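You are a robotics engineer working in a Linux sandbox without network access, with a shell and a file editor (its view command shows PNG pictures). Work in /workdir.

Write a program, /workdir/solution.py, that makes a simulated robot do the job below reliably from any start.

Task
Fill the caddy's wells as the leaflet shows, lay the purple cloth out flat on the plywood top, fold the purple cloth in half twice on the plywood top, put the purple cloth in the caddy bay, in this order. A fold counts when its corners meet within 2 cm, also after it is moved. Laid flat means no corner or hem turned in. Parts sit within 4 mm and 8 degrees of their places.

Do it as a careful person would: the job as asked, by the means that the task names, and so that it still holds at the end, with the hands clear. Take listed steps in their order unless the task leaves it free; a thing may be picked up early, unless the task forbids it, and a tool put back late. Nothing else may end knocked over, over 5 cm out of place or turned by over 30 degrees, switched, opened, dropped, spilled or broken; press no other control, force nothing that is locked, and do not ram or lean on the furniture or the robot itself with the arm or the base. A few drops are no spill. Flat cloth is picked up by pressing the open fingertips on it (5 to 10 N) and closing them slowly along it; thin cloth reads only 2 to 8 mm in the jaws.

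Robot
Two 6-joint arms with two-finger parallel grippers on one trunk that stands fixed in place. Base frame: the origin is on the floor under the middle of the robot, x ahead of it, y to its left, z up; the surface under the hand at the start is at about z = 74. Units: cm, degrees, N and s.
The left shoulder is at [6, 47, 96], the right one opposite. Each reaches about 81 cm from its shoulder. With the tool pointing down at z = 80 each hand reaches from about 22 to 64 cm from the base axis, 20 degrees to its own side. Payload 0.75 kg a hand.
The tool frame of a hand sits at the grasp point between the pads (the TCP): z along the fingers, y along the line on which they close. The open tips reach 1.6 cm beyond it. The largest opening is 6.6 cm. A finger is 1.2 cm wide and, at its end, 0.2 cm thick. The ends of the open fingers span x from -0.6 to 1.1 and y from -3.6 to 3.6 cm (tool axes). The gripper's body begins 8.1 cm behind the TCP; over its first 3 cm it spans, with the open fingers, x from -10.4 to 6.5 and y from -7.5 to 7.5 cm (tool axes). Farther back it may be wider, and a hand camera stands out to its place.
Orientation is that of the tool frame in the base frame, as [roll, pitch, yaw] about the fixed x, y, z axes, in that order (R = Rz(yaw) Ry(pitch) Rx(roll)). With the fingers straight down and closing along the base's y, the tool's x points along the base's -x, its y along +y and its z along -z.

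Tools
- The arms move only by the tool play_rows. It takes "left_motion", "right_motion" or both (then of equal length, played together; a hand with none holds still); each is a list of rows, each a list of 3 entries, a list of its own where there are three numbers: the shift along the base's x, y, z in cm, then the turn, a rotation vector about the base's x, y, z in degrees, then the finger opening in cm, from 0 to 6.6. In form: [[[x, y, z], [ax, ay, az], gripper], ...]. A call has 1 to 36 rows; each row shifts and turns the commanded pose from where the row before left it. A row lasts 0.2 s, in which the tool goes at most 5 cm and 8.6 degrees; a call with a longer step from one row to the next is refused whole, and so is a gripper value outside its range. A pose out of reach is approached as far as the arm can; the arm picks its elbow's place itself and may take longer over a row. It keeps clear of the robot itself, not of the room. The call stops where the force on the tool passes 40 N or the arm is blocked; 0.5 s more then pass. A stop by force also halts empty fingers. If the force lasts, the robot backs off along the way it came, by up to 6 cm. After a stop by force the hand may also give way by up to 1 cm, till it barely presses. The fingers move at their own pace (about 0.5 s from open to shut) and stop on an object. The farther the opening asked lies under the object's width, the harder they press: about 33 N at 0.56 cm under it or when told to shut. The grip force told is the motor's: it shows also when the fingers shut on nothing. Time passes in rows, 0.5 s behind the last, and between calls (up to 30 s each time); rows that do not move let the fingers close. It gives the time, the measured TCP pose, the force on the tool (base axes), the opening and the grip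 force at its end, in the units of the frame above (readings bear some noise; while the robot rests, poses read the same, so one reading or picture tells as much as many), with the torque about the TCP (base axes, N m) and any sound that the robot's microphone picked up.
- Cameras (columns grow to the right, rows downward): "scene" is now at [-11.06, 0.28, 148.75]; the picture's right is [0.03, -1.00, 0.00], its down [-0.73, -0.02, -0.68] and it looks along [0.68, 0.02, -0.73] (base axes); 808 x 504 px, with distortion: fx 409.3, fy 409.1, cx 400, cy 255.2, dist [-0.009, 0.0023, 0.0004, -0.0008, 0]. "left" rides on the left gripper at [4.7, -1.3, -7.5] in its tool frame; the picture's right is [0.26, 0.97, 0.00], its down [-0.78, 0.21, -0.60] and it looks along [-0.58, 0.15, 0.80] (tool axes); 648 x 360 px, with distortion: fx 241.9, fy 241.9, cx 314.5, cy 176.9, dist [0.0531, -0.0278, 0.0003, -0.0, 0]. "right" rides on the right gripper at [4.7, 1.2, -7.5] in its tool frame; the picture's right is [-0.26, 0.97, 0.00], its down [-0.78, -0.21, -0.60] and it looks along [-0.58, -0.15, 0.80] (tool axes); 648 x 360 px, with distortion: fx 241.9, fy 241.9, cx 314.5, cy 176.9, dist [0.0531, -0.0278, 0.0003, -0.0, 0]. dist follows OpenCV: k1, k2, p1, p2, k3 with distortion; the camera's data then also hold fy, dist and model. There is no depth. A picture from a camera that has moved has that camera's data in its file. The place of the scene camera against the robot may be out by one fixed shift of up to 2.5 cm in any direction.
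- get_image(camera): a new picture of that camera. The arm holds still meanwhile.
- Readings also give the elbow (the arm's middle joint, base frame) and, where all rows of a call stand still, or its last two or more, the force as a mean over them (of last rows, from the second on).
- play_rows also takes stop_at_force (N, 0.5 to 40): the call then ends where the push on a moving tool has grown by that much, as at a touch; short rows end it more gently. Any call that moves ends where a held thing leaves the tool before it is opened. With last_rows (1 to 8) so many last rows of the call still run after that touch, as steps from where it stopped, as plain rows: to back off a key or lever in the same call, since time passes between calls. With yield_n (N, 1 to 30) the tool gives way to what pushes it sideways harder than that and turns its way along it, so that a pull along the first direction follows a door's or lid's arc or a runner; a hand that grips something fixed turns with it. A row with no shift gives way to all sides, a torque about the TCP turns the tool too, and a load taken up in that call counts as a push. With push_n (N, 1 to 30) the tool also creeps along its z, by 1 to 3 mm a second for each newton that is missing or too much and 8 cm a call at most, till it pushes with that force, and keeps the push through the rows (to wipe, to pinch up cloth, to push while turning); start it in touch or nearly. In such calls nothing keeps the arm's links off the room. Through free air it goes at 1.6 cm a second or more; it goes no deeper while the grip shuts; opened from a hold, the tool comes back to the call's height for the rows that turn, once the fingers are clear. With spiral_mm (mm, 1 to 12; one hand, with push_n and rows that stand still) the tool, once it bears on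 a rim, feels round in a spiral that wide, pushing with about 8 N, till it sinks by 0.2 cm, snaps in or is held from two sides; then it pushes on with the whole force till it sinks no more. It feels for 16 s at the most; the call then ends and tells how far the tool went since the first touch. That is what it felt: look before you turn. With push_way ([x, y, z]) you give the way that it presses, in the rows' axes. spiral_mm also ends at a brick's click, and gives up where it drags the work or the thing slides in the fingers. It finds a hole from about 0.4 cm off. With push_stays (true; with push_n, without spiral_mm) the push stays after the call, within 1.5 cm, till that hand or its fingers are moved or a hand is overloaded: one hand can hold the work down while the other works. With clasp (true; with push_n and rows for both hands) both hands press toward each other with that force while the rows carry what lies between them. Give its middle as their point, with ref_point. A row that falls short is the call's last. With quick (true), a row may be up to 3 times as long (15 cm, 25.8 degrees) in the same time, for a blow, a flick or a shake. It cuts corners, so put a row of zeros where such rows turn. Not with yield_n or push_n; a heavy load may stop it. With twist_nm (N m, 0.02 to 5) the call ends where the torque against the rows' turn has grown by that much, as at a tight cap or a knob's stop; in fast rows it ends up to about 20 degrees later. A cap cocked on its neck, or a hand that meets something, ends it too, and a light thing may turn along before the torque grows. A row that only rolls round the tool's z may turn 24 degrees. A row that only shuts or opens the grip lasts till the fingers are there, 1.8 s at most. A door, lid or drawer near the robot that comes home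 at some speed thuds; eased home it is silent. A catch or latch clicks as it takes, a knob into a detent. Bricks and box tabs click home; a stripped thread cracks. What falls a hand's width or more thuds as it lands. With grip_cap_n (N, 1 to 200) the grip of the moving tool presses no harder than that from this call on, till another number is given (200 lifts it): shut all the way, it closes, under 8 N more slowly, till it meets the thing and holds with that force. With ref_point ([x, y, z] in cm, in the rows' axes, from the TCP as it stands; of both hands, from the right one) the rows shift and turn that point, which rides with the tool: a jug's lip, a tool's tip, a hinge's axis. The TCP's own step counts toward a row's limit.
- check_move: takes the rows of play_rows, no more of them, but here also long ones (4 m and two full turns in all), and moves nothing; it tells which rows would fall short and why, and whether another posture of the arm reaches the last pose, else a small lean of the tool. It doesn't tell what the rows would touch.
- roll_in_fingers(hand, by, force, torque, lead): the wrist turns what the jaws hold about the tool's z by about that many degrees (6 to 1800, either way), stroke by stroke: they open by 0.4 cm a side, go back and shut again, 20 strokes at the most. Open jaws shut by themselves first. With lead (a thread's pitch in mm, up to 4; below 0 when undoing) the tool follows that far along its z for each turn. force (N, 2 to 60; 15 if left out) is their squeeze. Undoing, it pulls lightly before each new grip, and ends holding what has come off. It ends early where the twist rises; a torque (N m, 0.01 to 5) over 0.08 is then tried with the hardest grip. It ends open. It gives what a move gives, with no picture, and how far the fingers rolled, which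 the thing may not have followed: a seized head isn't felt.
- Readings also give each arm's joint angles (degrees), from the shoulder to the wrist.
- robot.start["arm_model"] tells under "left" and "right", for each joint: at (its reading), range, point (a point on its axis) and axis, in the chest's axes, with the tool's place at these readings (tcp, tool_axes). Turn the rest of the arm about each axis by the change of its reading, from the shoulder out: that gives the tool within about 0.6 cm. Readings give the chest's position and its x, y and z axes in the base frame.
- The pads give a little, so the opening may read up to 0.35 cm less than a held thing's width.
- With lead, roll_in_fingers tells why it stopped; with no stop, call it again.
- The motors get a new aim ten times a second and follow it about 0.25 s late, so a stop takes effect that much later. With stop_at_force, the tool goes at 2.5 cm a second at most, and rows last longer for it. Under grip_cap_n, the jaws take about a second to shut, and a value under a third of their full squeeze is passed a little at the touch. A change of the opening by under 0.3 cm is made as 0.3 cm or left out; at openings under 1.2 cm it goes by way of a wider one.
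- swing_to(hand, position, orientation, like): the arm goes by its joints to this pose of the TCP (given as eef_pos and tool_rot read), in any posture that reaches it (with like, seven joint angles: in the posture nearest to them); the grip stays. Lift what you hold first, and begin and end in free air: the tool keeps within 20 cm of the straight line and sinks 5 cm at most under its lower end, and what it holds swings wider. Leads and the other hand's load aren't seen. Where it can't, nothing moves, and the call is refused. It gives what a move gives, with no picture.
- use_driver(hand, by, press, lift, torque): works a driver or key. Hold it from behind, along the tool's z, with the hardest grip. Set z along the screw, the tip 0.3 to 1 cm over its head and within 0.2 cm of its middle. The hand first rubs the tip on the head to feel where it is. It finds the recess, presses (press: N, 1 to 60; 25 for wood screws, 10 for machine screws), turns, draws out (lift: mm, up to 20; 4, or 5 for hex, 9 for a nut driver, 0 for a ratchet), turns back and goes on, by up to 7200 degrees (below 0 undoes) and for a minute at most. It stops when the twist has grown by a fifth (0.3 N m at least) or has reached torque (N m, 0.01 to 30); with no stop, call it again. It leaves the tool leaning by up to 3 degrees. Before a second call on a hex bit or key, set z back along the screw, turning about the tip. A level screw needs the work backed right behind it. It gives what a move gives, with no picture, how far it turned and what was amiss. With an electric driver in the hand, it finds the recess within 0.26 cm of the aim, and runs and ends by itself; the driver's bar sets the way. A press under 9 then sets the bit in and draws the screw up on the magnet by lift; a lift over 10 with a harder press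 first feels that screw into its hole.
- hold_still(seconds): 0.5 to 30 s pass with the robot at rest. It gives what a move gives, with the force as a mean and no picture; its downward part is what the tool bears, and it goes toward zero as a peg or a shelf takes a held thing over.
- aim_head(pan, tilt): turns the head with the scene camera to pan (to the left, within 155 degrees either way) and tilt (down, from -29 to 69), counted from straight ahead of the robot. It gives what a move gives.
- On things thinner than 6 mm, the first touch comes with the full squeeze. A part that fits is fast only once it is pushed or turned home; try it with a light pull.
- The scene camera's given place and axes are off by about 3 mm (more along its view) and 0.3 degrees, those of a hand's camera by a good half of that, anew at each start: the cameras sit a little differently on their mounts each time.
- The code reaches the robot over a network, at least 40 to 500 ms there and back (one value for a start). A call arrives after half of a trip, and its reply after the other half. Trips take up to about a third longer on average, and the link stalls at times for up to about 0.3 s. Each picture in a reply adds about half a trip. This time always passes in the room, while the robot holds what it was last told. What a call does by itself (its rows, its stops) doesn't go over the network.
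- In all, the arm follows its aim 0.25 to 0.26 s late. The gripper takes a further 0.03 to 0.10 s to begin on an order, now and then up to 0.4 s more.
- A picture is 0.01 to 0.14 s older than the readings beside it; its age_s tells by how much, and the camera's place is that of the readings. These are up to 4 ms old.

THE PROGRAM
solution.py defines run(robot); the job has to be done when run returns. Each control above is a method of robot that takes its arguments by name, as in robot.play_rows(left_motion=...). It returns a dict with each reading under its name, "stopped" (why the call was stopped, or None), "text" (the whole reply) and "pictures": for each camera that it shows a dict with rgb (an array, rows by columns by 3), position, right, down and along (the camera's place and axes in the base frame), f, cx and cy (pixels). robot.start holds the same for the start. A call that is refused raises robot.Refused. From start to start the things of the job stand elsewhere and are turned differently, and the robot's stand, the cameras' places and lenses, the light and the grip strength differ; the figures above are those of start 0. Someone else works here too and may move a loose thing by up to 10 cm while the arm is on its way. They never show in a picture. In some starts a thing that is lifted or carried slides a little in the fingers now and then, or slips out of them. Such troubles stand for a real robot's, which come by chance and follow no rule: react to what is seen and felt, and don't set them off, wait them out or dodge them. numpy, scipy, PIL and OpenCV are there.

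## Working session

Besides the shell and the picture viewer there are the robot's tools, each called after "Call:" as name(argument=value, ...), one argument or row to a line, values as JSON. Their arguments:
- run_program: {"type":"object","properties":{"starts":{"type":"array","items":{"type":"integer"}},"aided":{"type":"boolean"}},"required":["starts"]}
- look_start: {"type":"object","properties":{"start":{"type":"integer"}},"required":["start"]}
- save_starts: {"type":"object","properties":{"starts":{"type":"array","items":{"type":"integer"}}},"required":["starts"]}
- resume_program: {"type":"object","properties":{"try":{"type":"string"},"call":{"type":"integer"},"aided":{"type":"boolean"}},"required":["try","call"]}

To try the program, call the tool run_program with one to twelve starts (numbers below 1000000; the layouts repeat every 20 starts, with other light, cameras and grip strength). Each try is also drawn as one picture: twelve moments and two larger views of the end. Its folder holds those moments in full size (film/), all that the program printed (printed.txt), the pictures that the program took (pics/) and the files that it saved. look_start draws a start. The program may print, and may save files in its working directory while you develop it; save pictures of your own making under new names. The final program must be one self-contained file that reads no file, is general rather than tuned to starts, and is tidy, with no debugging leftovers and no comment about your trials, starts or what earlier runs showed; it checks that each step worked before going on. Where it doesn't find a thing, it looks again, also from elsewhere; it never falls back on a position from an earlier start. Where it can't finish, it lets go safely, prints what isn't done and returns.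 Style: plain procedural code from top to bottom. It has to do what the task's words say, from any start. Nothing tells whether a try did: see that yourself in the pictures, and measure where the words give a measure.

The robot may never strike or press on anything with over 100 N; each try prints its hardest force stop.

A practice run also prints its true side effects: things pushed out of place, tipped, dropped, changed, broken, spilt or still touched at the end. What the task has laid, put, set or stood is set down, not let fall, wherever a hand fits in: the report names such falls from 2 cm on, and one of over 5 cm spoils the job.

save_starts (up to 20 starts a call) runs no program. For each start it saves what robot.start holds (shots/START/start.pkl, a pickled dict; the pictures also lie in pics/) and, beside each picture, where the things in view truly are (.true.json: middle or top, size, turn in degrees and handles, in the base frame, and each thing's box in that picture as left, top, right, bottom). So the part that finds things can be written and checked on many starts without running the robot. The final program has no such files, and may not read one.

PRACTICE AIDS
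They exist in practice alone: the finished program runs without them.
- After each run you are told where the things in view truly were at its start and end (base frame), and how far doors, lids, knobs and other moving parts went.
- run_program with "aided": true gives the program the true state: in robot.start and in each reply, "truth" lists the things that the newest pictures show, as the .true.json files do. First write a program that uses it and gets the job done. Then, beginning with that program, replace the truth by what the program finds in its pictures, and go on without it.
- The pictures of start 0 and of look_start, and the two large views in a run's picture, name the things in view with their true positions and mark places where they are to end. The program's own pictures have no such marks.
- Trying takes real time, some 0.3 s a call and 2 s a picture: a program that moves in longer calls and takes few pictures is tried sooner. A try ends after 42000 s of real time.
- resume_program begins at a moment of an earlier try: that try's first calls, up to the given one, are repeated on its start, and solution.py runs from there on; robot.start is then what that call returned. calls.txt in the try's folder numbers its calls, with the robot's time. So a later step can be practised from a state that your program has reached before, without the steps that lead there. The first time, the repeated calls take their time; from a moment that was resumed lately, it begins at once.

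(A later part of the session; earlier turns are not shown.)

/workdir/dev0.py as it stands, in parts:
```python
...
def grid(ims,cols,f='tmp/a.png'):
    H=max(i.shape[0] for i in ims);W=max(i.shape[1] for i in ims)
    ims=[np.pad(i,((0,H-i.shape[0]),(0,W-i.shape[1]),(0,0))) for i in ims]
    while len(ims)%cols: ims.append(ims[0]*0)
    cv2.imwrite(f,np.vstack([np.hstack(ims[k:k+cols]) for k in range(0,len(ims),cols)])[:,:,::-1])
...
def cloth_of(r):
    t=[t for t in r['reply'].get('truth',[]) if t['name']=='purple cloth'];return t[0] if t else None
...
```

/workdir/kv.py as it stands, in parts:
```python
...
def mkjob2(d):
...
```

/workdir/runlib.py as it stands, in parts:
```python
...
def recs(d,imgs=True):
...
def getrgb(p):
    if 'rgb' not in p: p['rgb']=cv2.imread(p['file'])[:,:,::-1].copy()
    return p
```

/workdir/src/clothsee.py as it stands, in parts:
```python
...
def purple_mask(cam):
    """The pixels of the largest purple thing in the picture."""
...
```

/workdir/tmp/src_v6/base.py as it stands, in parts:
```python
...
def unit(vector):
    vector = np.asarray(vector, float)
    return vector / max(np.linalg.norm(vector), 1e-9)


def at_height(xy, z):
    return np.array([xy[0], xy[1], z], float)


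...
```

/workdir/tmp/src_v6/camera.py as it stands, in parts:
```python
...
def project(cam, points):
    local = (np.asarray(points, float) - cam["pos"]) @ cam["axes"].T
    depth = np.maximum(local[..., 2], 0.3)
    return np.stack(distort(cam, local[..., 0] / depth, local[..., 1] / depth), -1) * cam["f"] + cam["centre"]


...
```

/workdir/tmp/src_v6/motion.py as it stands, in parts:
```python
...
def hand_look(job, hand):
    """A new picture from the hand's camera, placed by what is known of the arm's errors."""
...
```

```bash
cd /workdir && grep -h -E "FLAPS (gathered 1|tent 1|laid 1)|GAPS fold1|LAYOUT" runs/026_start{0,3,5,13,14,18}/log.txt | cut -c1-190; cat rv.py; cat fake4.py | head -120
```

```text
[0 0 0] LAYOUT 0 {'lift': 3.5, 'force0': 12, 'shut0': 3.5, 'open1': 6.0, 'force1': 12, 'bias1': 0.5, 'inset2': 7.4, 'open2': 6.0, 'force2': 12, 'bias2': 0.3, 'open3': 6.0, 'lean3': 6, 'drift
[132 316 1925] FLAPS gathered 1 left tip [37.4, 32.8, 74.4] hold 0.88 B[9.9, -0.8, 0.0] C[-11.5, 2.0, 0.1] top 76.3
[132 316 1925] FLAPS gathered 1 right tip [38.8, 6.8, 74.4] hold 0.32 A[9.8, -2.7, 0.4] D[-11.4, -1.9, 0.1] top 76.3
[133 318 1947] FLAPS tent 1 left tip [37.3, 33.1, 79.0] hold 0.3 B[8.5, -1.1, 0.0] C[-10.7, 1.5, 0.2] top 80.0
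[133 318 1947] FLAPS tent 1 right tip [38.7, 6.6, 77.8] hold 0.32 A[8.9, -2.4, 0.4] D[-10.7, -1.8, 0.2] top 80.0
[135 325 2027] FLAPS laid 1 left tip [29.7, 33.9, 74.8] hold 0.3 B[10.9, -0.7, 0.2] C[11.4, 1.4, 0.0] top 76.0
[135 325 2027] FLAPS laid 1 right tip [30.6, 7.5, 74.5] hold 0.32 A[10.2, -2.5, 0.4] D[11.3, -1.9, 0.0] top 76.0
[140 338 2093] GAPS fold1 [28.3, 29.6, 1.7, 2.2, 30.4, 27.5] [[40.4, 4.8, 74.5], [40.6, 33.1, 74.3], [41.1, 35.2, 74.1], [41.9, 5.6, 74.1]] top 76.1
[0 0 0] LAYOUT 3 {'lift': 6, 'force0': 8, 'shut0': 2.5, 'open1': 6.0, 'force1': 8, 'bias1': 0.5, 'inset2': 7.4, 'open2': 6.0, 'force2': 8, 'bias2': 0.3, 'open3': 5.0, 'lean3': 6, 'drift3': 0
[105 243 1485] FLAPS gathered 1 left tip [35.4, 37.3, 74.5] hold 0.22 B[-11.5, 1.0, 0.0] C[10.5, 1.5, 0.0] top 77.2
[105 243 1485] FLAPS gathered 1 right tip [33.6, 10.8, 74.6] hold 0.72 A[-10.1, -2.4, 0.0] D[10.6, -1.8, 0.0] top 77.2
[106 245 1509] FLAPS tent 1 left tip [35.1, 37.4, 79.2] hold 0.22 B[-10.2, 0.9, 0.0] C[8.6, 1.1, 0.0] top 81.5
[106 245 1509] FLAPS tent 1 right tip [33.5, 10.3, 78.4] hold 0.25 A[-9.5, -1.7, 0.0] D[8.9, -1.3, 0.0] top 81.5
[108 252 1605] FLAPS laid 1 left tip [29.8, 38.4, 75.0] hold 0.22 B[11.6, 0.2, 0.0] C[10.5, 1.1, 0.1] top 77.5
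[108 252 1605] FLAPS laid 1 right tip [30.1, 11.4, 74.8] hold 0.25 A[9.5, -2.6, 0.4] D[9.4, -0.5, 0.4] top 77.5
[113 269 1737] GAPS fold1 [29.8, 28.5, 2.1, 1.4, 30.6, 27.7] [[39.7, 8.8, 74.5], [41.5, 38.5, 74.1], [40.4, 39.4, 74.2], [39.5, 10.9, 74.5]] top 76.1
[0 0 0] LAYOUT 5 {'lift': 3.5, 'force0': 12, 'shut0': 3.5, 'open1': 6.0, 'force1': 12, 'bias1': 0.5, 'inset2': 7.4, 'open2': 6.0, 'force2': 12, 'bias2': 0.3, 'open3': 6.0, 'lean3': 6, 'drift
[88 230 1338] FLAPS gathered 1 left tip [32.2, 39.0, 74.6] hold 0.76 B[-10.6, -0.7, 0.9] C[11.2, 0.5, 0.4] top 77.0
[88 230 1338] FLAPS gathered 1 right tip [31.8, 12.4, 74.5] hold 0.88 A[-8.4, -2.6, 0.0] D[10.3, -2.1, 0.0] top 77.0
[89 234 1363] FLAPS tent 1 left tip [32.2, 39.0, 79.1] hold 0.22 B[-9.7, -1.0, 0.9] C[10.6, -0.2, 0.5] top 80.8
[89 234 1363] FLAPS tent 1 right tip [31.9, 11.8, 77.5] hold 0.22 A[-9.9, -2.4, 0.0] D[9.4, -2.2, 0.0] top 80.8
[91 242 1474] FLAPS laid 1 left tip [30.5, 40.0, 75.0] hold 0.22 B[10.2, -1.0, 0.0] C[11.7, 0.6, 0.4] top 77.1
[91 242 1474] FLAPS laid 1 right tip [31.3, 13.0, 74.6] hold 0.22 A[11.8, -2.3, 0.0] D[10.5, -0.6, 0.2] top 77.1
[96 261 1610] GAPS fold1 [28.3, 28.1, 2.2, 2.3, 29.8, 26.5] [[43.0, 10.7, 74.2], [40.7, 38.9, 74.1], [42.3, 40.5, 74.6], [41.6, 12.4, 74.3]] top 76.2
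[0 0 0] LAYOUT 13 {'lift': 3.5, 'force0': 12, 'shut0': 3.5, 'open1': 6.0, 'force1': 12, 'bias1': 0.5, 'inset2': 7.4, 'open2': 6.0, 'force2': 12, 'bias2': 0.3, 'open3': 6.0, 'lean3': 6, 'drif
[85 183 970] FLAPS gathered 1 left tip [43.0, 26.5, 74.3] hold 0.2 A[10.6, 1.3, 0.1] B[-10.5, 0.8, 0.1] top 77.3
[85 183 970] FLAPS gathered 1 right tip [43.9, 0.6, 74.5] hold 0.27 C[-10.1, -2.8, 0.0] D[10.0, -2.4, 0.1] top 77.3
[86 185 993] FLAPS tent 1 left tip [42.9, 26.8, 78.6] hold 0.2 A[9.2, 1.3, 0.1] B[-11.4, -0.0, 0.0] top 81.2
[86 185 993] FLAPS tent 1 right tip [43.7, -0.0, 77.8] hold 0.27 C[-9.9, -2.8, 0.0] D[9.2, -1.6, 0.0] top 81.2
[88 191 1086] FLAPS laid 1 left tip [29.6, 27.7, 74.4] hold 0.2 A[10.0, 1.9, 0.2] B[10.2, -0.7, 0.0] top 77.4
[88 191 1086] FLAPS laid 1 right tip [31.3, 1.1, 74.6] hold 0.27 C[10.1, -2.4, 0.0] D[10.1, -1.2, 0.2] top 77.4
[93 203 1144] GAPS fold1 [2.4, 1.1, 29.6, 28.2, 30.6, 27.2] [[40.2, 29.4, 74.3], [40.2, 27.0, 74.1], [41.5, -1.2, 74.1], [41.2, -0.2, 74.3]] top 76.0
[0 0 0] LAYOUT 14 {'lift': 6, 'force0': 12, 'shut0': 2.5, 'open1': 5.0, 'force1': 12, 'bias1': 0.5, 'inset2': 7.4, 'open2': 5.0, 'force2': 12, 'bias2': 0.3, 'open3': 5.0, 'lean3': 8, 'drift3
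[140 332 2103] FLAPS gathered 1 left tip [41.6, 37.2, 74.1] hold 0.81 B[-11.0, 1.7, 0.0] C[11.8, 1.0, 0.5] top 77.5
[140 332 2103] FLAPS gathered 1 right tip [41.0, 12.2, 74.6] hold 0.22 A[-11.5, -2.9, 0.3] D[8.6, -3.0, 0.5] top 77.5
[141 334 2129] FLAPS tent 1 left tip [41.2, 37.3, 78.9] hold 0.22 B[-10.1, 2.0, 0.0] C[10.2, 1.3, 0.6] top 81.5
[141 334 2129] FLAPS tent 1 right tip [40.7, 11.8, 77.1] hold 0.22 A[-11.6, -2.0, 0.3] D[9.0, -2.4, 0.6] top 81.5
[143 341 2212] FLAPS laid 1 left tip [30.1, 38.4, 74.7] hold 0.22 B[11.5, 1.9, 0.1] C[11.8, 1.9, 0.5] top 77.3
[143 341 2212] FLAPS laid 1 right tip [31.9, 13.2, 74.6] hold 0.22 A[11.7, -2.4, 0.0] D[9.1, -2.2, 0.8] top 77.3
[148 359 2332] GAPS fold1 [29.6, 29.3, 2.5, 0.6, 29.5, 29.3] [[42.8, 10.4, 74.1], [42.0, 40.0, 74.2], [42.4, 39.9, 74.7], [40.5, 10.7, 74.9]] top 75.7
[0 0 0] LAYOUT 18 {'lift': 3.5, 'force0': 16, 'shut0': 3.5, 'open1': 6.0, 'force1': 16, 'bias1': 0.5, 'inset2': 7.4, 'open2': 6.0, 'force2': 16, 'bias2': 0.3, 'open3': 5.0, 'lean3': 16, 'dri
[78 165 872] FLAPS gathered 1 left tip [38.0, 36.2, 74.4] hold 0.33 A[10.9, 2.2, 0.0] B[-11.4, 1.6, 0.7] top 77.0
[78 165 872] FLAPS gathered 1 right tip [38.6, 10.7, 74.8] hold 0.24 C[-11.5, -2.5, 0.2] D[11.5, -2.0, 0.0] top 77.0
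[79 167 894] FLAPS tent 1 left tip [38.2, 36.3, 79.5] hold 0.33 A[10.5, 1.4, 0.0] B[-9.7, 1.5, 0.6] top 82.3
[79 167 894] FLAPS tent 1 right tip [38.8, 10.2, 80.2] hold 0.24 C[-9.8, -2.0, 0.3] D[9.6, -2.2, 0.0] top 82.3
[81 173 985] FLAPS laid 1 left tip [30.1, 37.4, 75.3] hold 0.33 A[11.8, 1.6, 0.1] B[10.9, 1.3, 0.0] top 77.2
[81 173 985] FLAPS laid 1 right tip [29.7, 11.1, 75.1] hold 0.24 C[10.9, -2.1, 0.0] D[11.7, -1.9, 0.0] top 77.2
[86 191 1090] GAPS fold1 [1.0, 0.9, 29.6, 29.6, 29.8, 29.4] [[42.1, 38.9, 74.1], [41.1, 38.7, 74.1], [40.6, 9.1, 74.1], [41.5, 9.3, 74.1]] top 75.7
# rv.py cols scale RUNDIR:rec[@x0,y0,x1,y1] ... : raw pictures of given records
from dev0 import *
cols,sc=int(sys.argv[1]),float(sys.argv[2]);out=[];C={}
for a in sys.argv[3:]:
    a,*crop=a.split('@');d,ii=a.split(':')
    R=C.setdefault(d,None) or recs('runs/'+d,False);C[d]=R
    for i in ii.split(','):
        for c,p in R[int(i)]['reply']['pictures'].items():
            im=getrgb(p)['rgb']
            if crop: x0,y0,x1,y1=map(int,crop[0].split(','));im=im[y0:y1,x0:x1]
            im=cv2.resize(im,None,fx=sc,fy=sc,interpolation=cv2.INTER_CUBIC);im=np.clip(im*(170/max(np.percentile(im.mean(2),90),1)),0,255).astype(np.uint8)
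            cv2.putText(im,'%s/%s %s'%(d[9:],i,c),(3,12),0,.45,(255,255,0),1);out.append(im)
grid(out,cols)
# dry run of the cloth steps with a drawn cloth: fake4.py LAYOUT
import sys,os,numpy as np,lib0,cv2
src=open('/workdir/solution.py').read();G={};exec(compile(src,'solution.py','exec'),G)
S,T=lib0.load(int(sys.argv[1]));os.chdir('/tmp')
A=np.array
st={'poly':A([[38,20],[55,24],[50,38],[40,36.]]),'n':0}
class Fake:
    class Refused(Exception): pass
    def __init__(s):
        s.start=dict(S,truth=list(T.values()))
        s.pose={h:G['reading'](s.start,h) for h in ('left','right')};s.cmd=dict(s.pose);s.g={'left':6.6,'right':6.6};s.t=0;s.first=True
        s.mount={}
        for h in s.pose:
            c=G['camera_of'](S['pictures'][h]);p,r=s.pose[h];s.mount[h]=(r.T@(c['pos']-p),c['axes']@r)
    def rep(s):
        d=dict(t=s.t,stopped=None,text='',pictures={},truth=list(T.values()))
        for h,(p,r) in s.pose.items():
            d.update({h+'_eef_pos':list(p),h+'_tool_rot':list(G['Rotation'].from_matrix(r).as_euler('xyz',degrees=True)),h+'_opening':max(.2,s.g[h]),h+'_contact_force':[0,0,0],h+'_gripper_force':0})
        return d
    def play_rows(s,**k):
        n=0
        for h in s.pose:
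            rows=k.get(h+'_motion',[]);assert len(rows)<=36;n=max(n,len(rows))
            for a,b,g in rows:
                assert np.linalg.norm(a)<=5 and np.linalg.norm(b)<=8.6 and 0<=g<=6.6,(a,b,g)
                s.cmd[h]=(s.cmd[h][0]+a,G['rot_vec'](b)@s.cmd[h][1]);s.g[h]=g
                qc=G['inverse'](h,*s.cmd[h]);q=G['inverse'](h,*s.pose[h]);one=np.ones(6)
                s.pose[h]=G['forward'](h,np.clip(q,qc-G['joint_lead'](qc,one),qc-G['joint_lead'](qc,-one)))
                st.setdefault('track',[]).append((h,s.pose[h],g))
        s.t+=.2*n+.6
        return s.rep()
    def aim_head(s,**k): return s.rep()
    def hold_still(s,**k): return s.rep()
    def get_image(s,camera):
        p=dict(S['pictures'][camera])
        if s.first: s.first=False
        else:
            if camera!='scene':
                pos,rot=s.pose[camera];m=s.mount[camera];ax=m[1]@rot.T
                p.update(position=pos+rot@m[0],right=ax[0],down=ax[1],along=ax[2])
            cam=G['camera_of'](p);im=np.full(p['rgb'].shape,(200,170,125),np.uint8);im[:30]=120
            P=st['poly'];P=np.vstack([np.linspace(a,b,20) for a,b in zip(P,np.roll(P,-1,0))])
            if camera=='scene': cam=G['moved'](cam,st['job']['scene_error'])
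            cv2.fillPoly(im,[(G['project'](cam,np.c_[P,np.full(len(P),74.2)])*8).astype(np.int32)],(120,70,150),cv2.LINE_AA,3);p['rgb']=im
        return dict(s.rep(),pictures={camera:p})
def after(name,fn):
    f=G[name]
    def g(job,*a):
        st['job']=job;t0=job['time'];r=f(job,*a);fn(job,r,*a);print(name,round(job['time']-t0,1),r if name!='find_caddy' else '');return r
    G[name]=g
box=G['box_corners']
G['calibrate']=lambda job,h:True
after('find_caddy',lambda *a:0)
after('folding_place',lambda job,r:st.update(goal=r))
after('hang_and_lay',lambda job,*a:st.update(poly=A([[26,45],[54,33],[66,45],[54,57.]])))
def slid(job,*a):
    st['n']+=1;st['poly']=box(A([45,40]),20,(30,30)) if st['n']==1 else box(st['goal'][0]+[.5,.4],2,(30,30))
after('slide',slid)
after('fold_once',lambda job,*a:st.update(poly=box(A([max(29.5,G['near_edge'](job)+1)+7,st['goal'][0][1]+1]),1,(14.8,29.7))))
after('fold_again',lambda job,r,*a:st.update(poly=box(r[0]+[.2,.2],1,(14.8,14.8))))
after('shove',lambda job,r,start,yaw,swing,end:st.update(poly=G['turned'](st['poly']-start,swing+.7)+end+[.1,-.3]))
after('put_in_bay',lambda job,*a:st.update(poly=box(G['bay_middle'](job)+[0,0],1,(14.8,14.8))))
if os.path.exists('log.txt'): os.remove('log.txt')
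G['run'](Fake())
job=st['job'];worst={}
for h,(p,r),g in st['track']:
    P=p+G['hand_points'](round(g,1))@r.T
    for k,v in (('things',G['clearance'](job,P).min()),('caddy',G['caddy_distance'](job,P).min()),('margin',G['joint_margin'](G['inverse'](h,p,r)))):
        if v<worst.get((h,k),(99,))[0]: worst[h,k]=(round(float(v),1),p.round(0).tolist())
print(worst)
```

```bash
cd /workdir && cat dev0.py runlib.py | head -70; cat t47.py; cat pv.py | head -30
```

```text
import time,types,sys,lib0,pickle
from runlib import *
for _f in open('/workdir/src/ORDER').read().split(): exec(compile(open(f'/workdir/src/{_f}.py').read(),_f+'.py','exec'))
np.set_printoptions(precision=2,suppress=True,linewidth=200)
def note(*a): pass
def grid(ims,cols,f='tmp/a.png'):
    H=max(i.shape[0] for i in ims);W=max(i.shape[1] for i in ims)
    ims=[np.pad(i,((0,H-i.shape[0]),(0,W-i.shape[1]),(0,0))) for i in ims]
    while len(ims)%cols: ims.append(ims[0]*0)
    cv2.imwrite(f,np.vstack([np.hstack(ims[k:k+cols]) for k in range(0,len(ims),cols)])[:,:,::-1])
def cloth_tile(cam,t,label,size=260,half=24,shift=0):
    o=outline_of(cam,74.3)
    if o is None: return np.zeros((size,size,3),np.uint8)
    c=(o.max(0)+o.min(0))/2;cell=2*half/size
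    im=top_view(cam,cam['rgb'],(c[0]-half,c[0]+half-cell/2),(c[1]-half,c[1]+half-cell/2),74.3,cell)[0][::-1,::-1].copy()
    im=np.clip(im*(150/max(np.percentile(im.mean(2),80),1)),0,255).astype(np.uint8)
    px=lambda p:tuple(int(round(v)) for v in (size-1-(p[1]-c[1]+half)/cell,size-1-(p[0]-c[0]+half)/cell))
    for p in o[::4]: cv2.circle(im,px(p),0,(255,255,255),-1)
    for k in tips_of(o):
        cv2.line(im,px(k['xy']),px(k['xy']+direction(k['inward'])*2),(255,0,0),1);cv2.putText(im,'%d'%k['angle'],px(k['xy']-direction(k['inward'])*2+[-.5,1.5]),0,.33,(0,0,0),1)
    if t:
        for j,p in enumerate(np.array(t['own_corners'])+shift): cv2.circle(im,px(p),3,(0,255,0),1)
    cv2.putText(im,'%s %.2f/%s'%(label,area_of(o)/784,t['lies_open'] if t else ''),(3,12),0,.42,(255,255,0),1)
    return im
def cloth_of(r):
    t=[t for t in r['reply'].get('truth',[]) if t['name']=='purple cloth'];return t[0] if t else None
def square_tile(cam,t,label,size=260,half=26):
    o=outline_of(cam,74.3)
    im=cloth_tile(cam,t,label,size,half)
    if o is None: return im
    c=(o.max(0)+o.min(0))/2;cell=2*half/size
    px=lambda p:tuple(int(round(v)) for v in (size-1-(p[1]-c[1]+half)/cell,size-1-(p[0]-c[0]+half)/cell))
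    m,yaw,sc=fit_square(o)
    cv2.polylines(im,[np.array([px(p) for p in box_corners(m,yaw,(28,28))])],True,(0,255,255),1)
    G=gaps_of(o,m,yaw)
    cv2.putText(im,'%.0f %s'%(sc,[round(g['depth'],1) for g in G[:4]]),(3,size-5),0,.42,(0,0,0),1)
    return im
import pickle,glob,cv2,numpy as np,os
def recs(d,imgs=True):
    out=[]
    with open(d+'/rec.pkl','rb') as f:
        while True:
            try: out.append(pickle.load(f))
            except Exception: break
    for cam in ('scene','left','right'):
        files=sorted(glob.glob(f'{d}/pics/*_{cam}.png'),key=lambda s:int(os.path.basename(s).split('_')[0]))
        rs=[r for r in out if cam in r['reply']['pictures']]
        if len(files)>len(rs): files=files[-len(rs):] if rs else []
        for r,f in zip(rs,files):
            r['reply']['pictures'][cam]['file']=f
            if imgs: r['reply']['pictures'][cam]['rgb']=cv2.imread(f)[:,:,::-1].copy()
    return out
def getrgb(p):
    if 'rgb' not in p: p['rgb']=cv2.imread(p['file'])[:,:,::-1].copy()
    return p
from kv import *
out=[]
for d in sys.argv[1:]:
    R=recs('runs/'+d,False);L=open('runs/'+d+'/log.txt').read().split('\n')
    i0=[int(l[1:].split()[0]) for l in L if 'GAPS flat' in l][0]
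    t=cloth_of(R[i0]);C=np.array(t['own_corners'])
    job,_=mkjob2(d);cam=moved(camera_of(getrgb(R[i0]['reply']['pictures']['scene'])),job['scene_error'])
    c=C.mean(0)+job['shift'];px=project(cam,c);x,y=int(px[0]),int(px[1])
    im=cam['rgb'][max(y-62,0):y+62,max(x-92,0):x+92];m=purple_mask(cam)>0
    im=cv2.resize(im,None,fx=3.2,fy=3.2,interpolation=cv2.INTER_CUBIC);im=np.clip(im*(150/np.percentile(cam['rgb'][m].mean(1),90)),0,255).astype(np.uint8)
    for j,p in enumerate(C):
        q=(project(cam,p+job['shift']+at_height(unit((p-C.mean(0))[:2])*2,0))-[max(x-92,0),max(y-62,0)])*3.2
        cv2.putText(im,'%s%.1f'%('ABCD'[j],p[2]-74.1),(int(q[0])-12,int(q[1])+4),0,.45,(0,255,0),1)
    cv2.putText(im,d+' '+str(np.linalg.norm(C-np.roll(C,-1,0),axis=1).round(1)),(3,12),0,.45,(255,255,0),1);out.append(im)
grid(out,3)
# pv.py run : pinch views. top view of last hand picture with fingertips
from dev0 import *
import glob
def replay_job(R):
    class Rb: pass
    rb=Rb();rb.start=R[0]['reply'];[getrgb(p) for p in rb.start['pictures'].values()]
    job=new_job(rb)
    return job
def calibrated(d,hand='left',n=6):
    f='tmp/cal_%s_%s.pkl'%(d,hand)
    R=recs('runs/'+d,False)
    if os.path.exists(f): return R,pickle.load(open(f,'rb'))
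    job=replay_job(R)
    class Rb:
        def aim_head(s,**k): return R[0]['reply']
        def get_image(s,camera):
            r=L[camera].pop(0);getrgb(r['pictures'][camera]);return r
    L={c:[r['reply'] for r in R[1:] if c in r['reply']['pictures']] for c in ('scene','left','right')}
    job['robot']=Rb();find_caddy(job)
    for k in range(n): add_sighting(job,hand_look(job,hand),len(job[hand]['sightings'])>=3)
    del job['robot'];pickle.dump(job,open(f,'wb'));return R,job
def hand_cam(job,r,hand='left'):
    class Rb:
        def get_image(s,camera): getrgb(r['reply']['pictures'][camera]);return r['reply']
    job['robot']=Rb();job[hand]['opening']=6.6;return hand_look(job,hand)
if __name__=='__main__':
    tiles={}
    for d in sorted(glob.glob('runs/%s_start*'%sys.argv[1])):
        d=d[5:];R,job=calibrated(d);last=None
        for i,r in enumerate(R):
```

```bash
cd /workdir && cat kv.py | head -50; cat > t48.py <<'E'
# corner close-ups from the hem_middle hand pictures
from kv import *
out=[]
for d in sys.argv[1:]:
    R=recs('runs/'+d,False);L=open('runs/'+d+'/log.txt').read().split('\n')
    job,_=mkjob2(d)
    ii=[int(l[1:].split()[0]) for l in L if '] hem ' in l][:2]
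    for i in ii:
        r=R[i];h=list(r['reply']['pictures'])[0];t=[cloth_of(x) for x in R[:i+1] if cloth_of(x)][-1];C=np.array(t['own_corners'])+job['shift']
        class Rb:
            def get_image(s,camera): getrgb(r['reply']['pictures'][camera]);return r['reply']
        job['robot']=Rb();job[h]['opening']=6.6;cam=hand_look(job,h)
        m=purple_mask(cam)>0
        for j in np.argsort(C[:,1]*(1 if h=='right' else -1))[:2]:
            c=C[j]+at_height(unit((C.mean(0)-C[j])[:2])*2.5,0);x,y=project(cam,c)
            im=cv2.getRectSubPix(cam['rgb'],(90,90),(float(x),float(y)));im=cv2.resize(im,None,fx=3,fy=3,interpolation=cv2.INTER_CUBIC)
            im=np.clip(im*(150/np.percentile(cam['rgb'][m].mean(1),90)),0,255).astype(np.uint8)
            q=(project(cam,C[j])-[x,y]+44.5)*3+1;cv2.circle(im,(int(q[0]),int(q[1])),3,(0,255,0),1)
            o=C[(j+1)%4]-C[(j+3)%4];sh=20.93-abs(np.cross(unit(o[:2]),(C[j]-C[(j+1)%4])[:2]))
            cv2.putText(im,'%s %s z%.1f s%.1f'%(d[:3]+d[9:],'ABCD'[j],C[j][2]-74.1,sh),(3,12),0,.45,(255,255,0),1);out.append(im)
grid(out,4)
E
python3 t48.py 026_start0 026_start3 026_start5 026_start13 2>&1 | tail -5
```

```text
# kv.py cols size RUNDIR[:a-b]... : every look of lay_flat with the move that followed and true corners
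from t36 import *
import re,ast
def looks(d):
    job,R=mkjob2(d);L=open('runs/'+d+'/log.txt').read().split('\n');out=[]
    sh=None
    for k,l in enumerate(L):
        m=re.match(r'\[(\d+) (\d+) \d+\] (SEE|FOLD1|FOLD2|BAY)',l)
        if not m: continue
        i=int(m[1]);r=R[i];plan=None;tip=None
        for l2 in L[k+1:]:
            if ' SEE ' in l2: break
            if ' plan ' in l2: plan=eval(l2[l2.index('[['):])
            if ' gathered ' in l2 and tip is None: tip=eval(l2[l2.index('[('):])[0][0]
        out.append((i,r,plan,tip))
    return job,R,out
def mkjob2(d):
    R=recs('runs/'+d,False)
    r=[r for r in R if r['name']=='get_image' and 'scene' in r['reply']['pictures']][0]
    for p in R[0]['reply']['pictures'].values(): getrgb(p)
    rob=types.SimpleNamespace(start=R[0]['reply'],aim_head=lambda **k:R[0]['reply'],get_image=lambda camera:(getrgb(r['reply']['pictures']['scene']),r['reply'])[1])
    job=new_job(rob);assert find_caddy(job);job['seated']=set(PARTS)
    T={t['name']:t for x in R[:6] for t in x['reply'].get('truth',[])}
    job['shift']=job['caddy']['pos']-at_height(T['care kit caddy']['centre'],74) if 'care kit caddy' in T else job['caddy']['pos']-at_height(np.add(T['caddy bay']['top'][:2],[6.4,0]),74) if 'caddy bay' in T else np.zeros(3)
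    return job,R
def ktile(job,r,plan,tip,label,size,half=23):
    cam=moved(camera_of(getrgb(r['reply']['pictures']['scene'])),job['scene_error']);o=outline_of(cam,74.2)
    c=(o.max(0)+o.min(0))/2;cell=2*half/size
    im=top_view(cam,cam['rgb'],(c[0]-half,c[0]+half-cell/2),(c[1]-half,c[1]+half-cell/2),74.3,cell)[0][::-1,::-1].copy()
    m=purple_mask(cam)>0;g=np.percentile(cam['rgb'][m].mean(1),90)
    im=np.clip(im*(150/g),0,255).astype(np.uint8)
    px=lambda p:(int(round(size-1-(p[1]-c[1]+half)/cell)),int(round(size-1-(p[0]-c[0]+half)/cell)));pc=lambda z:px((z.real,z.imag))
    t=cloth_of(r)
    if t:
        for j,p in enumerate(np.array(t['own_corners'])+job['shift']): cv2.putText(im,'ABCD'[j],tuple(np.add(px(p),(-3,4)).tolist()),0,.35,(0,200,0) if p[2]<74.35 else (255,0,0),1)
    if plan:
        cl=cloth_model(job,o,False);cv2.polylines(im,[np.array([px(p) for p in box_corners(*cl['square'],(30,30))])],True,(0,160,160),1)
        e=plan[0];cv2.circle(im,pc(e[0]),3,(255,0,0),1);cv2.line(im,pc(e[0]),pc(e[1]),(255,0,0),1)
    if tip: cv2.circle(im,px(tip),4,(255,255,0),1)
    cv2.putText(im,'%s %.2f'%(label,t['lies_open'] if t else 0),(3,12),0,.42,(0,0,0),1)
    return im
if __name__=='__main__':
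    cols,size=int(sys.argv[1]),int(sys.argv[2]);out=[]
    for a in sys.argv[3:]:
        d,*s=a.split(':');job,R,L=looks(d)
        if s: x,y=s[0].split('-');L=L[int(x):int(y)]
        out+=[ktile(job,r,p,t,'%s/%d'%(d.split('start')[1],i),size) for i,r,p,t in L]
    grid(out,cols)
/workdir/t48.py:19: DeprecationWarning: Arrays of 2-dimensional vectors are deprecated. Use arrays of 3-dimensional vectors instead. (deprecated in NumPy 2.0)
  o=C[(j+1)%4]-C[(j+3)%4];sh=20.93-abs(np.cross(unit(o[:2]),(C[j]-C[(j+1)%4])[:2]))
```

View /workdir/tmp/a.png

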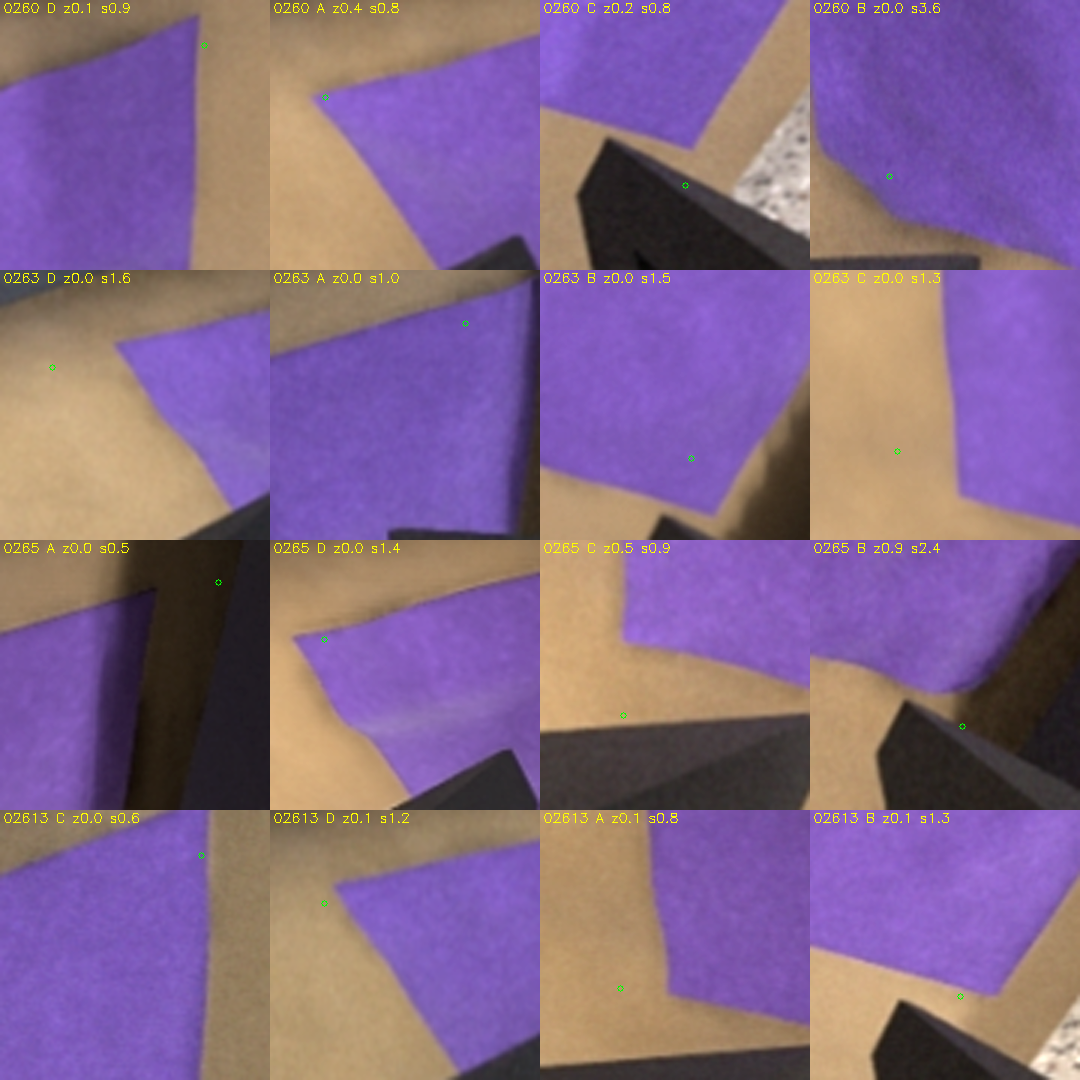

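```bash
cd /workdir && python3 rv.py 2 0.8 026_start18:76,77 026_start14:138,139 026_start5:86,87
```

```text
(no output)
```

View /workdir/tmp/a.png

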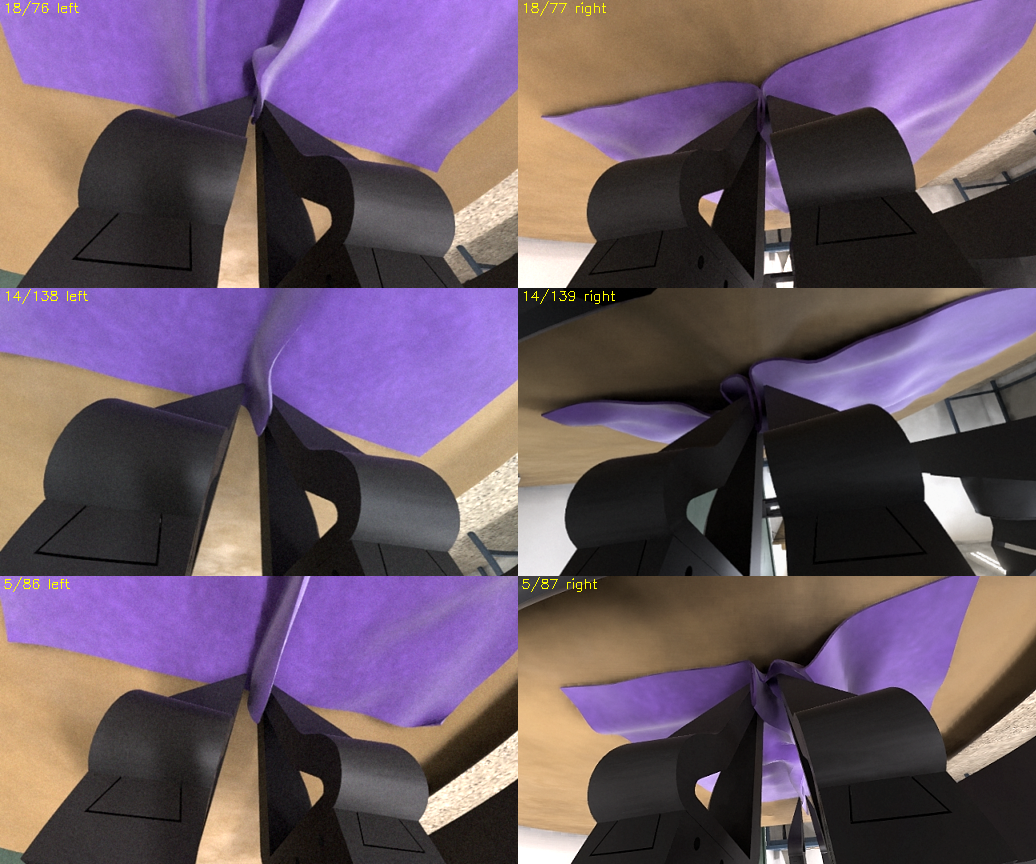

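```bash
cd /workdir && sed -n '/^def fold_again/,$p' tmp/src_v6/fold.py; grep -h -E "GAPS (fold2|bay)|FLAPS (gathered 3|laid 3|hung 3|hang 3)|BAY|easiest|scoop" runs/026_start{0,3,5,13,14,18}/log.txt | cut -c1-200
```

```text
def fold_again(job, middle, yaw):
    """Fold the strip in half with the left hand, and leave it beside the bay. Gives whether the hand held it to the end."""
    rot = pinch_rot(job, "left", middle, yaw)[1]
    cross_to(job, "left", tip_pose(job, middle, 7, rot), PINCH_OPENING)
    raise_ridge(job, {"left": tip_pose(job, middle, 0.3, rot)})
    _flaps(job, "ridge 2", ["left"], yaw)  # DEV
    outline, seen = close_outline(job, "left", middle + 4 * direction(yaw), 27, rot)
    points = turned(outline[seen] - middle, -yaw)
    right, left = (edge_along(points, 1, end * (HALF - 1), 2, 6) for end in (-1, 1))
    hems = edge_along(points, 0, HALF / 2, 0, 12)
    note("strip", right, left, hems)
    if not np.isfinite(left + right + hems):
        return False
    spot = middle + turned([hems - job["v"]["inset2"], (right + left) / 2 + job["v"]["bias2"]], yaw)
    _spots(job, {"left": spot})  # DEV
    touch_down(job, {"left": tip_pose(job, spot, 0.3, rot)}, job["v"]["open2"], 0.12)
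    held = gather(job, ["left"], job["v"]["force2"])
    _flaps(job, "gathered 2", ["left"], yaw, True)  # DEV
    end = np.array([max(bay_middle(job)[0] - 3.5, NEAREST_X + 3), bay_middle(job)[1] + CADDY_HALF[1] + 7.5])
    path = [reaching_pose(job, "left", spot, 15, rot)]
    path += [reaching_pose(job, "left", end + [0, 1.1 * short], height, tool_rot(0)) for short, height in LAYING]
    held = held and carry(job, {"left": path[:3]}, step=2.8, rest=1)
    _flaps(job, "hang 2", ["left"], 0, True)  # DEV
    held = held and carry(job, {"left": path[3:]}, step=2.2, rest=1)
    _flaps(job, "laid 2", ["left"], 0, True)  # DEV
    let_go(job, ["left"], 0.8 * direction(-90), 2.5)
    return held


def carrying_hand(job, spot, yaw, end):
    """The hand that best reaches both the folded cloth and the far side of the bay, and the orientation of its pinch."""
    choices = []
    for hand, lean, tilt in [(hand, job["v"]["lean3"] + more, tilt) for hand in HANDS for more in (0, 4, 8, 12, 16) for tilt in range(-16, 25, 4)]:
        rot = rot_z(yaw) @ rot_x(lean) @ tool_rot(0, tilt)
        last = reaching_pose(job, hand, end, 2, tool_rot(job["caddy"]["yaw"]))
        cost = (awkwardness(job, hand, tip_pose(job, spot, 3 * rot[2, 1], rot), job["v"]["open3"]) + awkwardness(job, hand, last, 3.5)
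                + awkwardness(job, hand, tip_pose(job, spot + direction(yaw + 90) * (0.7 + 2.5 * job["v"]["drift3"]), 0.3, rot), 0)
                + 0.5 * (lean + abs(tilt)) + 0.3 * math.degrees(math.acos(min(1, -last[1][2, 2]))))
        choices.append((cost, hand, rot, lean, tilt))
    note("carrier", [min((round(c[0], 1), c[1], c[3], c[4]) for c in choices if c[1] == h) for h in HANDS])
    return min(choices, key=lambda choice: choice[0])[1:3]


def put_in_bay(job, middle, yaw, size):
    """Take the folded cloth by its last fold and draw it over the wall into the bay. Gives whether the hand held it to the end."""
    bay, inward = bay_middle(job), direction(job["caddy"]["yaw"] - 90)
    opening = job["v"]["open3"]
    hand, rot = carrying_hand(job, middle + turned([0, opening / 2 - 0.8 - size[1] / 2], yaw), yaw, bay + 5 * inward)
    outline, seen = close_outline(job, hand, middle + turned([3, -size[1] / 2 + 1], yaw), 24, rot)
    points = turned(outline[seen] - middle, -yaw)
    fold = edge_along(points, 1, -size[1] / 2, 0, 6)
    note("square", fold, size)
    held = bool(np.isfinite(fold))
    if held:
        spot = middle + turned([0, fold + opening / 2 - 0.8], yaw)
        touch_down(job, {hand: tip_pose(job, spot, max(opening / 2 * rot[2, 1], 0.4), rot)}, opening, 0.3)
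        _flaps(job, "over 3", [hand], yaw, True)  # DEV
        drift = at_height(direction(yaw + 90) * job["v"]["drift3"] * opening / 2, -max(opening / 2 * rot[2, 1] - 0.5, 0))
        held = gather(job, [hand], job["v"]["force3"], 0.0, drift)
        _flaps(job, "gathered 3", [hand], yaw, True)  # DEV
        level = tool_rot(job["caddy"]["yaw"])
        path = [reaching_pose(job, hand, fingertips(job, hand)[:2], job["v"]["high3"] - 1, rot)]
        path += [reaching_pose(job, hand, bay + far * inward, height, level) for far, height in ((-9, job["v"]["high3"]), (-3, 7.5), (4, 4.5), (5, 1.8))]
        held = held and carry(job, {hand: path[:2]}, step=2.2)
        _flaps(job, "lifted 3", [hand], 0)  # DEV
        held = held and carry(job, {hand: path[2:]}, step=2.2, rest=1)
        _flaps(job, "laid 3", [hand], 0, True)  # DEV
        let_go(job, [hand], 0.3 * inward, 3.0)
    _closeups(job, hand, bay, 0, "bay")  # DEV
    park(job, hand)
    return held
[163 383 2515] GAPS fold2 [1.8, 0.2, 0.7, 2.4, 0.9, 2.2] [[35.5, 21.8, 74.1], [34.0, 20.9, 74.7], [35.6, 22.6, 74.4], [35.5, 22.5, 74.2]] top 77.4
[165 388 2527] GAPS fold2 [1.8, 0.2, 0.7, 2.4, 0.9, 2.2] [[35.5, 21.8, 74.1], [34.0, 20.9, 74.7], [35.6, 22.6, 74.4], [35.5, 22.5, 74.2]] top 77.4
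[174 403 2604] FLAPS gathered 3 right tip [32.8, 9.1, 74.7] hold 0.88 A[5.7, 11.3, 0.0] B[5.1, 9.2, 0.5] C[6.1, 11.9, 0.2] D[5.8, 11.9, 0.2] top 77.8
[178 409 2696] FLAPS laid 3 right tip [35.4, -14.0, 75.5] hold 0.32 A[5.6, 11.4, 0.4] B[5.3, 8.8, 0.9] C[6.0, 11.4, 0.7] D[5.8, 11.5, 0.6] top 78.9
[182 416 2752] GAPS bay [2.7, 0.2, 0.3, 2.8, 0.5, 2.8] [[41.0, -2.6, 74.5], [40.7, -5.2, 75.0], [41.4, -2.5, 74.8], [41.2, -2.5, 74.7]] top 77.9
[185 422 2770] BAY True (array([35.41257817, -9.86556438]), -0.9350433349609375, array([16.0217095 , 15.86265449])) [34.92, -9.05]
[185 422 2770] GAPS bay [2.7, 0.2, 0.3, 2.8, 0.5, 2.8] [[41.0, -2.6, 74.5], [40.7, -5.2, 75.0], [41.4, -2.5, 74.8], [41.2, -2.5, 74.7]] top 77.9
[138 312 2052] GAPS fold2 [11.8, 2.1, 7.5, 3.3, 9.1, 5.0] [[32.7, 17.2, 74.3], [34.4, 28.9, 74.1], [35.3, 25.9, 75.0], [35.7, 24.1, 74.1]] top 79.1
[140 316 2065] GAPS fold2 [11.8, 2.1, 7.5, 3.3, 9.1, 5.0] [[32.7, 17.2, 74.3], [34.4, 28.9, 74.1], [35.3, 25.9, 75.0], [35.7, 24.1, 74.1]] top 79.1
[149 333 2197] FLAPS gathered 3 left tip [31.5, 12.4, 74.4] hold 0.31 A[1.3, 3.9, 0.1] B[4.0, 15.4, 0.0] C[4.8, 11.5, 0.6] D[4.7, 9.8, 0.0] top 78.8
[153 339 2263] FLAPS laid 3 left tip [31.5, -9.6, 75.0] hold 0.23 A[0.4, 18.3, 0.1] B[-1.4, 21.1, 5.0] C[5.6, 10.9, 0.4] D[4.1, 10.2, 0.4] top 80.4
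[157 344 2303] GAPS bay [6.2, 1.7, 7.9, 12.7, 8.1, 12.6] [[32.2, 8.3, 74.1], [30.3, 11.7, 78.9], [37.1, 1.9, 74.5], [35.6, 1.2, 74.5]] top 80.3
[160 352 2324] BAY True (array([31.17662776, -0.41245177]), -3.1355361938476562, array([13.02493537, 23.92915596])) [31.34, -4.81]
[160 352 2324] GAPS bay [6.2, 1.7, 7.9, 12.7, 8.1, 12.6] [[32.2, 8.3, 74.1], [30.3, 11.7, 78.9], [37.1, 1.9, 74.5], [35.6, 1.2, 74.5]] top 80.3
[118 308 2072] GAPS fold2 [4.5, 2.3, 3.1, 2.3, 3.3, 1.6] [[36.8, 28.1, 74.1], [35.3, 23.9, 74.4], [37.0, 25.1, 75.4], [35.1, 25.5, 74.1]] top 76.9
[120 312 2085] GAPS fold2 [4.5, 2.3, 3.1, 2.3, 3.3, 1.6] [[36.8, 28.1, 74.1], [35.3, 23.9, 74.4], [37.0, 25.1, 75.4], [35.1, 25.5, 74.1]] top 76.9
[130 334 2250] FLAPS gathered 3 left tip [30.2, 14.5, 74.7] hold 0.82 A[6.7, 12.0, 0.0] B[5.1, 7.8, 0.3] C[6.7, 8.9, 1.4] D[5.0, 9.4, 0.0] top 78.4
[134 342 2358] FLAPS laid 3 left tip [29.0, -9.0, 75.4] hold 0.3 A[7.3, 11.3, 0.4] B[5.7, 7.1, 0.7] C[7.3, 8.5, 1.5] D[5.7, 10.0, 0.4] top 79.3
[138 349 2419] GAPS bay [4.5, 2.4, 2.1, 2.2, 3.2, 2.8] [[36.4, 2.7, 74.5], [34.7, -1.5, 74.8], [36.3, -0.3, 75.6], [34.9, 1.3, 74.5]] top 76.4
[141 357 2440] BAY True (array([29.47164044, -5.852842  ]), 1.2376418113708496, array([16.34445286, 17.5929759 ])) [29.3, -3.86]
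[141 357 2440] GAPS bay [4.5, 2.4, 2.1, 2.2, 3.2, 2.8] [[36.4, 2.7, 74.5], [34.7, -1.5, 74.8], [36.3, -0.3, 75.6], [34.9, 1.3, 74.5]] top 76.4
[115 242 1535] GAPS fold2 [2.7, 7.3, 6.8, 1.4, 2.1, 6.2] [[43.5, 14.5, 74.1], [40.9, 15.0, 74.3], [41.9, 15.9, 74.1], [39.7, 8.9, 74.1]] top 76.8
[117 246 1550] GAPS fold2 [2.7, 7.3, 6.8, 1.4, 2.1, 6.2] [[43.5, 14.5, 74.1], [40.9, 15.0, 74.3], [41.9, 15.9, 74.1], [39.7, 8.9, 74.1]] top 76.8
[126 260 1634] FLAPS gathered 3 right tip [37.5, 2.9, 74.8] hold 0.71 A[7.6, 9.9, 0.0] B[5.1, 11.0, 0.2] C[6.2, 11.7, 0.0] D[3.0, 4.9, 0.0] top 77.2
[130 266 1725] FLAPS laid 3 right tip [41.2, -19.6, 75.2] hold 0.34 A[7.1, 9.4, 1.0] B[4.4, 11.0, 0.6] C[5.5, 12.0, 0.4] D[5.5, 9.7, 0.4] top 77.8
[134 271 1782] GAPS bay [3.1, 2.3, 1.7, 1.5, 2.9, 1.7] [[48.1, -9.0, 75.1], [45.4, -7.6, 74.7], [46.5, -6.6, 74.5], [46.5, -8.9, 74.5]] top 77.1
[137 277 1799] BAY True (array([ 40.32344706, -15.02267072]), 0.09257002174854279, array([17.18905302, 17.61714241])) [40.33, -15.0]
[137 277 1799] GAPS bay [3.1, 2.3, 1.7, 1.5, 2.9, 1.7] [[48.1, -9.0, 75.1], [45.4, -7.6, 74.7], [46.5, -6.6, 74.5], [46.5, -8.9, 74.5]] top 77.1
[171 400 2708] GAPS fold2 [15.0, 2.1, 11.5, 12.6, 10.8, 11.8] [[33.2, 18.0, 74.1], [36.0, 32.7, 74.6], [43.0, 22.3, 75.8], [43.3, 23.5, 74.1]] top 78.6
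[173 405 2719] GAPS fold2 [15.0, 2.1, 11.5, 12.6, 10.8, 11.8] [[33.2, 18.0, 74.1], [36.0, 32.7, 74.6], [43.0, 22.3, 75.8], [43.3, 23.5, 74.1]] top 78.6
[182 417 2774] FLAPS gathered 3 left tip [42.4, 15.1, 74.2] hold 0.0 A[-5.0, 8.3, 0.0] B[6.8, 17.5, 0.5] C[5.2, 5.1, 1.5] D[6.1, 5.7, 0.0] top 78.6
[184 417 2781] FLAPS laid 3 left tip [42.4, 15.1, 74.2] hold 0.0 A[-9.2, 2.9, 0.0] B[-6.4, 17.6, 0.5] C[0.6, 7.2, 1.5] D[0.9, 8.3, 0.0] top 78.6
[188 423 2820] GAPS bay [14.5, 1.7, 11.6, 13.1, 11.1, 12.3] [[33.6, 17.8, 74.1], [35.9, 32.1, 74.5], [43.9, 21.7, 75.3], [44.0, 22.9, 74.1]] top 78.6
[192 432 2847] BAY False (array([37.98422893, 19.74216078]), 25.713869094848633, array([15.58940047, 23.43927934])) [39.26, -6.06]
[192 432 2847] GAPS bay [14.5, 1.7, 11.6, 13.1, 11.1, 12.3] [[33.6, 17.8, 74.1], [35.9, 32.1, 74.5], [43.9, 21.7, 75.3], [44.0, 22.9, 74.1]] top 78.6
[108 226 1392] GAPS fold2 [11.8, 10.0, 1.6, 17.4, 9.0, 11.2] [[38.0, 20.6, 75.3], [29.8, 29.0, 74.1], [34.6, 12.3, 74.1], [38.2, 21.6, 74.1]] top 78.4
[110 230 1405] GAPS fold2 [11.8, 10.0, 1.6, 17.4, 9.0, 11.2] [[38.0, 20.6, 75.3], [29.8, 29.0, 74.1], [34.6, 12.3, 74.1], [38.2, 21.6, 74.1]] top 78.4
[119 244 1477] FLAPS gathered 3 right tip [33.1, 11.5, 74.7] hold 0.2 A[5.1, 10.2, 1.2] B[-2.5, 18.3, 0.0] C[1.7, 1.3, 0.0] D[5.3, 11.1, 0.0] top 78.5
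[123 250 1575] FLAPS laid 3 right tip [34.7, -13.8, 75.1] hold 0.2 A[5.6, 10.2, 0.6] B[-2.4, 20.2, 1.8] C[2.3, 20.4, 0.0] D[5.5, 12.8, 0.4] top 79.3
[127 255 1614] GAPS bay [12.7, 8.0, 2.5, 5.1, 10.4, 10.8] [[40.3, -3.3, 74.7], [32.3, 6.5, 75.6], [37.2, 6.6, 74.1], [40.2, -0.8, 74.5]] top 79.3
[130 261 1633] BAY True (array([34.64141143, -5.30866963]), 0.0008168822387233377, array([13.87159549, 23.69048352])) [34.77, -8.6]
[130 261 1633] GAPS bay [12.7, 8.0, 2.5, 5.1, 10.4, 10.8] [[40.3, -3.3, 74.7], [32.3, 6.5, 75.6], [37.2, 6.6, 74.1], [40.2, -0.8, 74.5]] top 79.3
```

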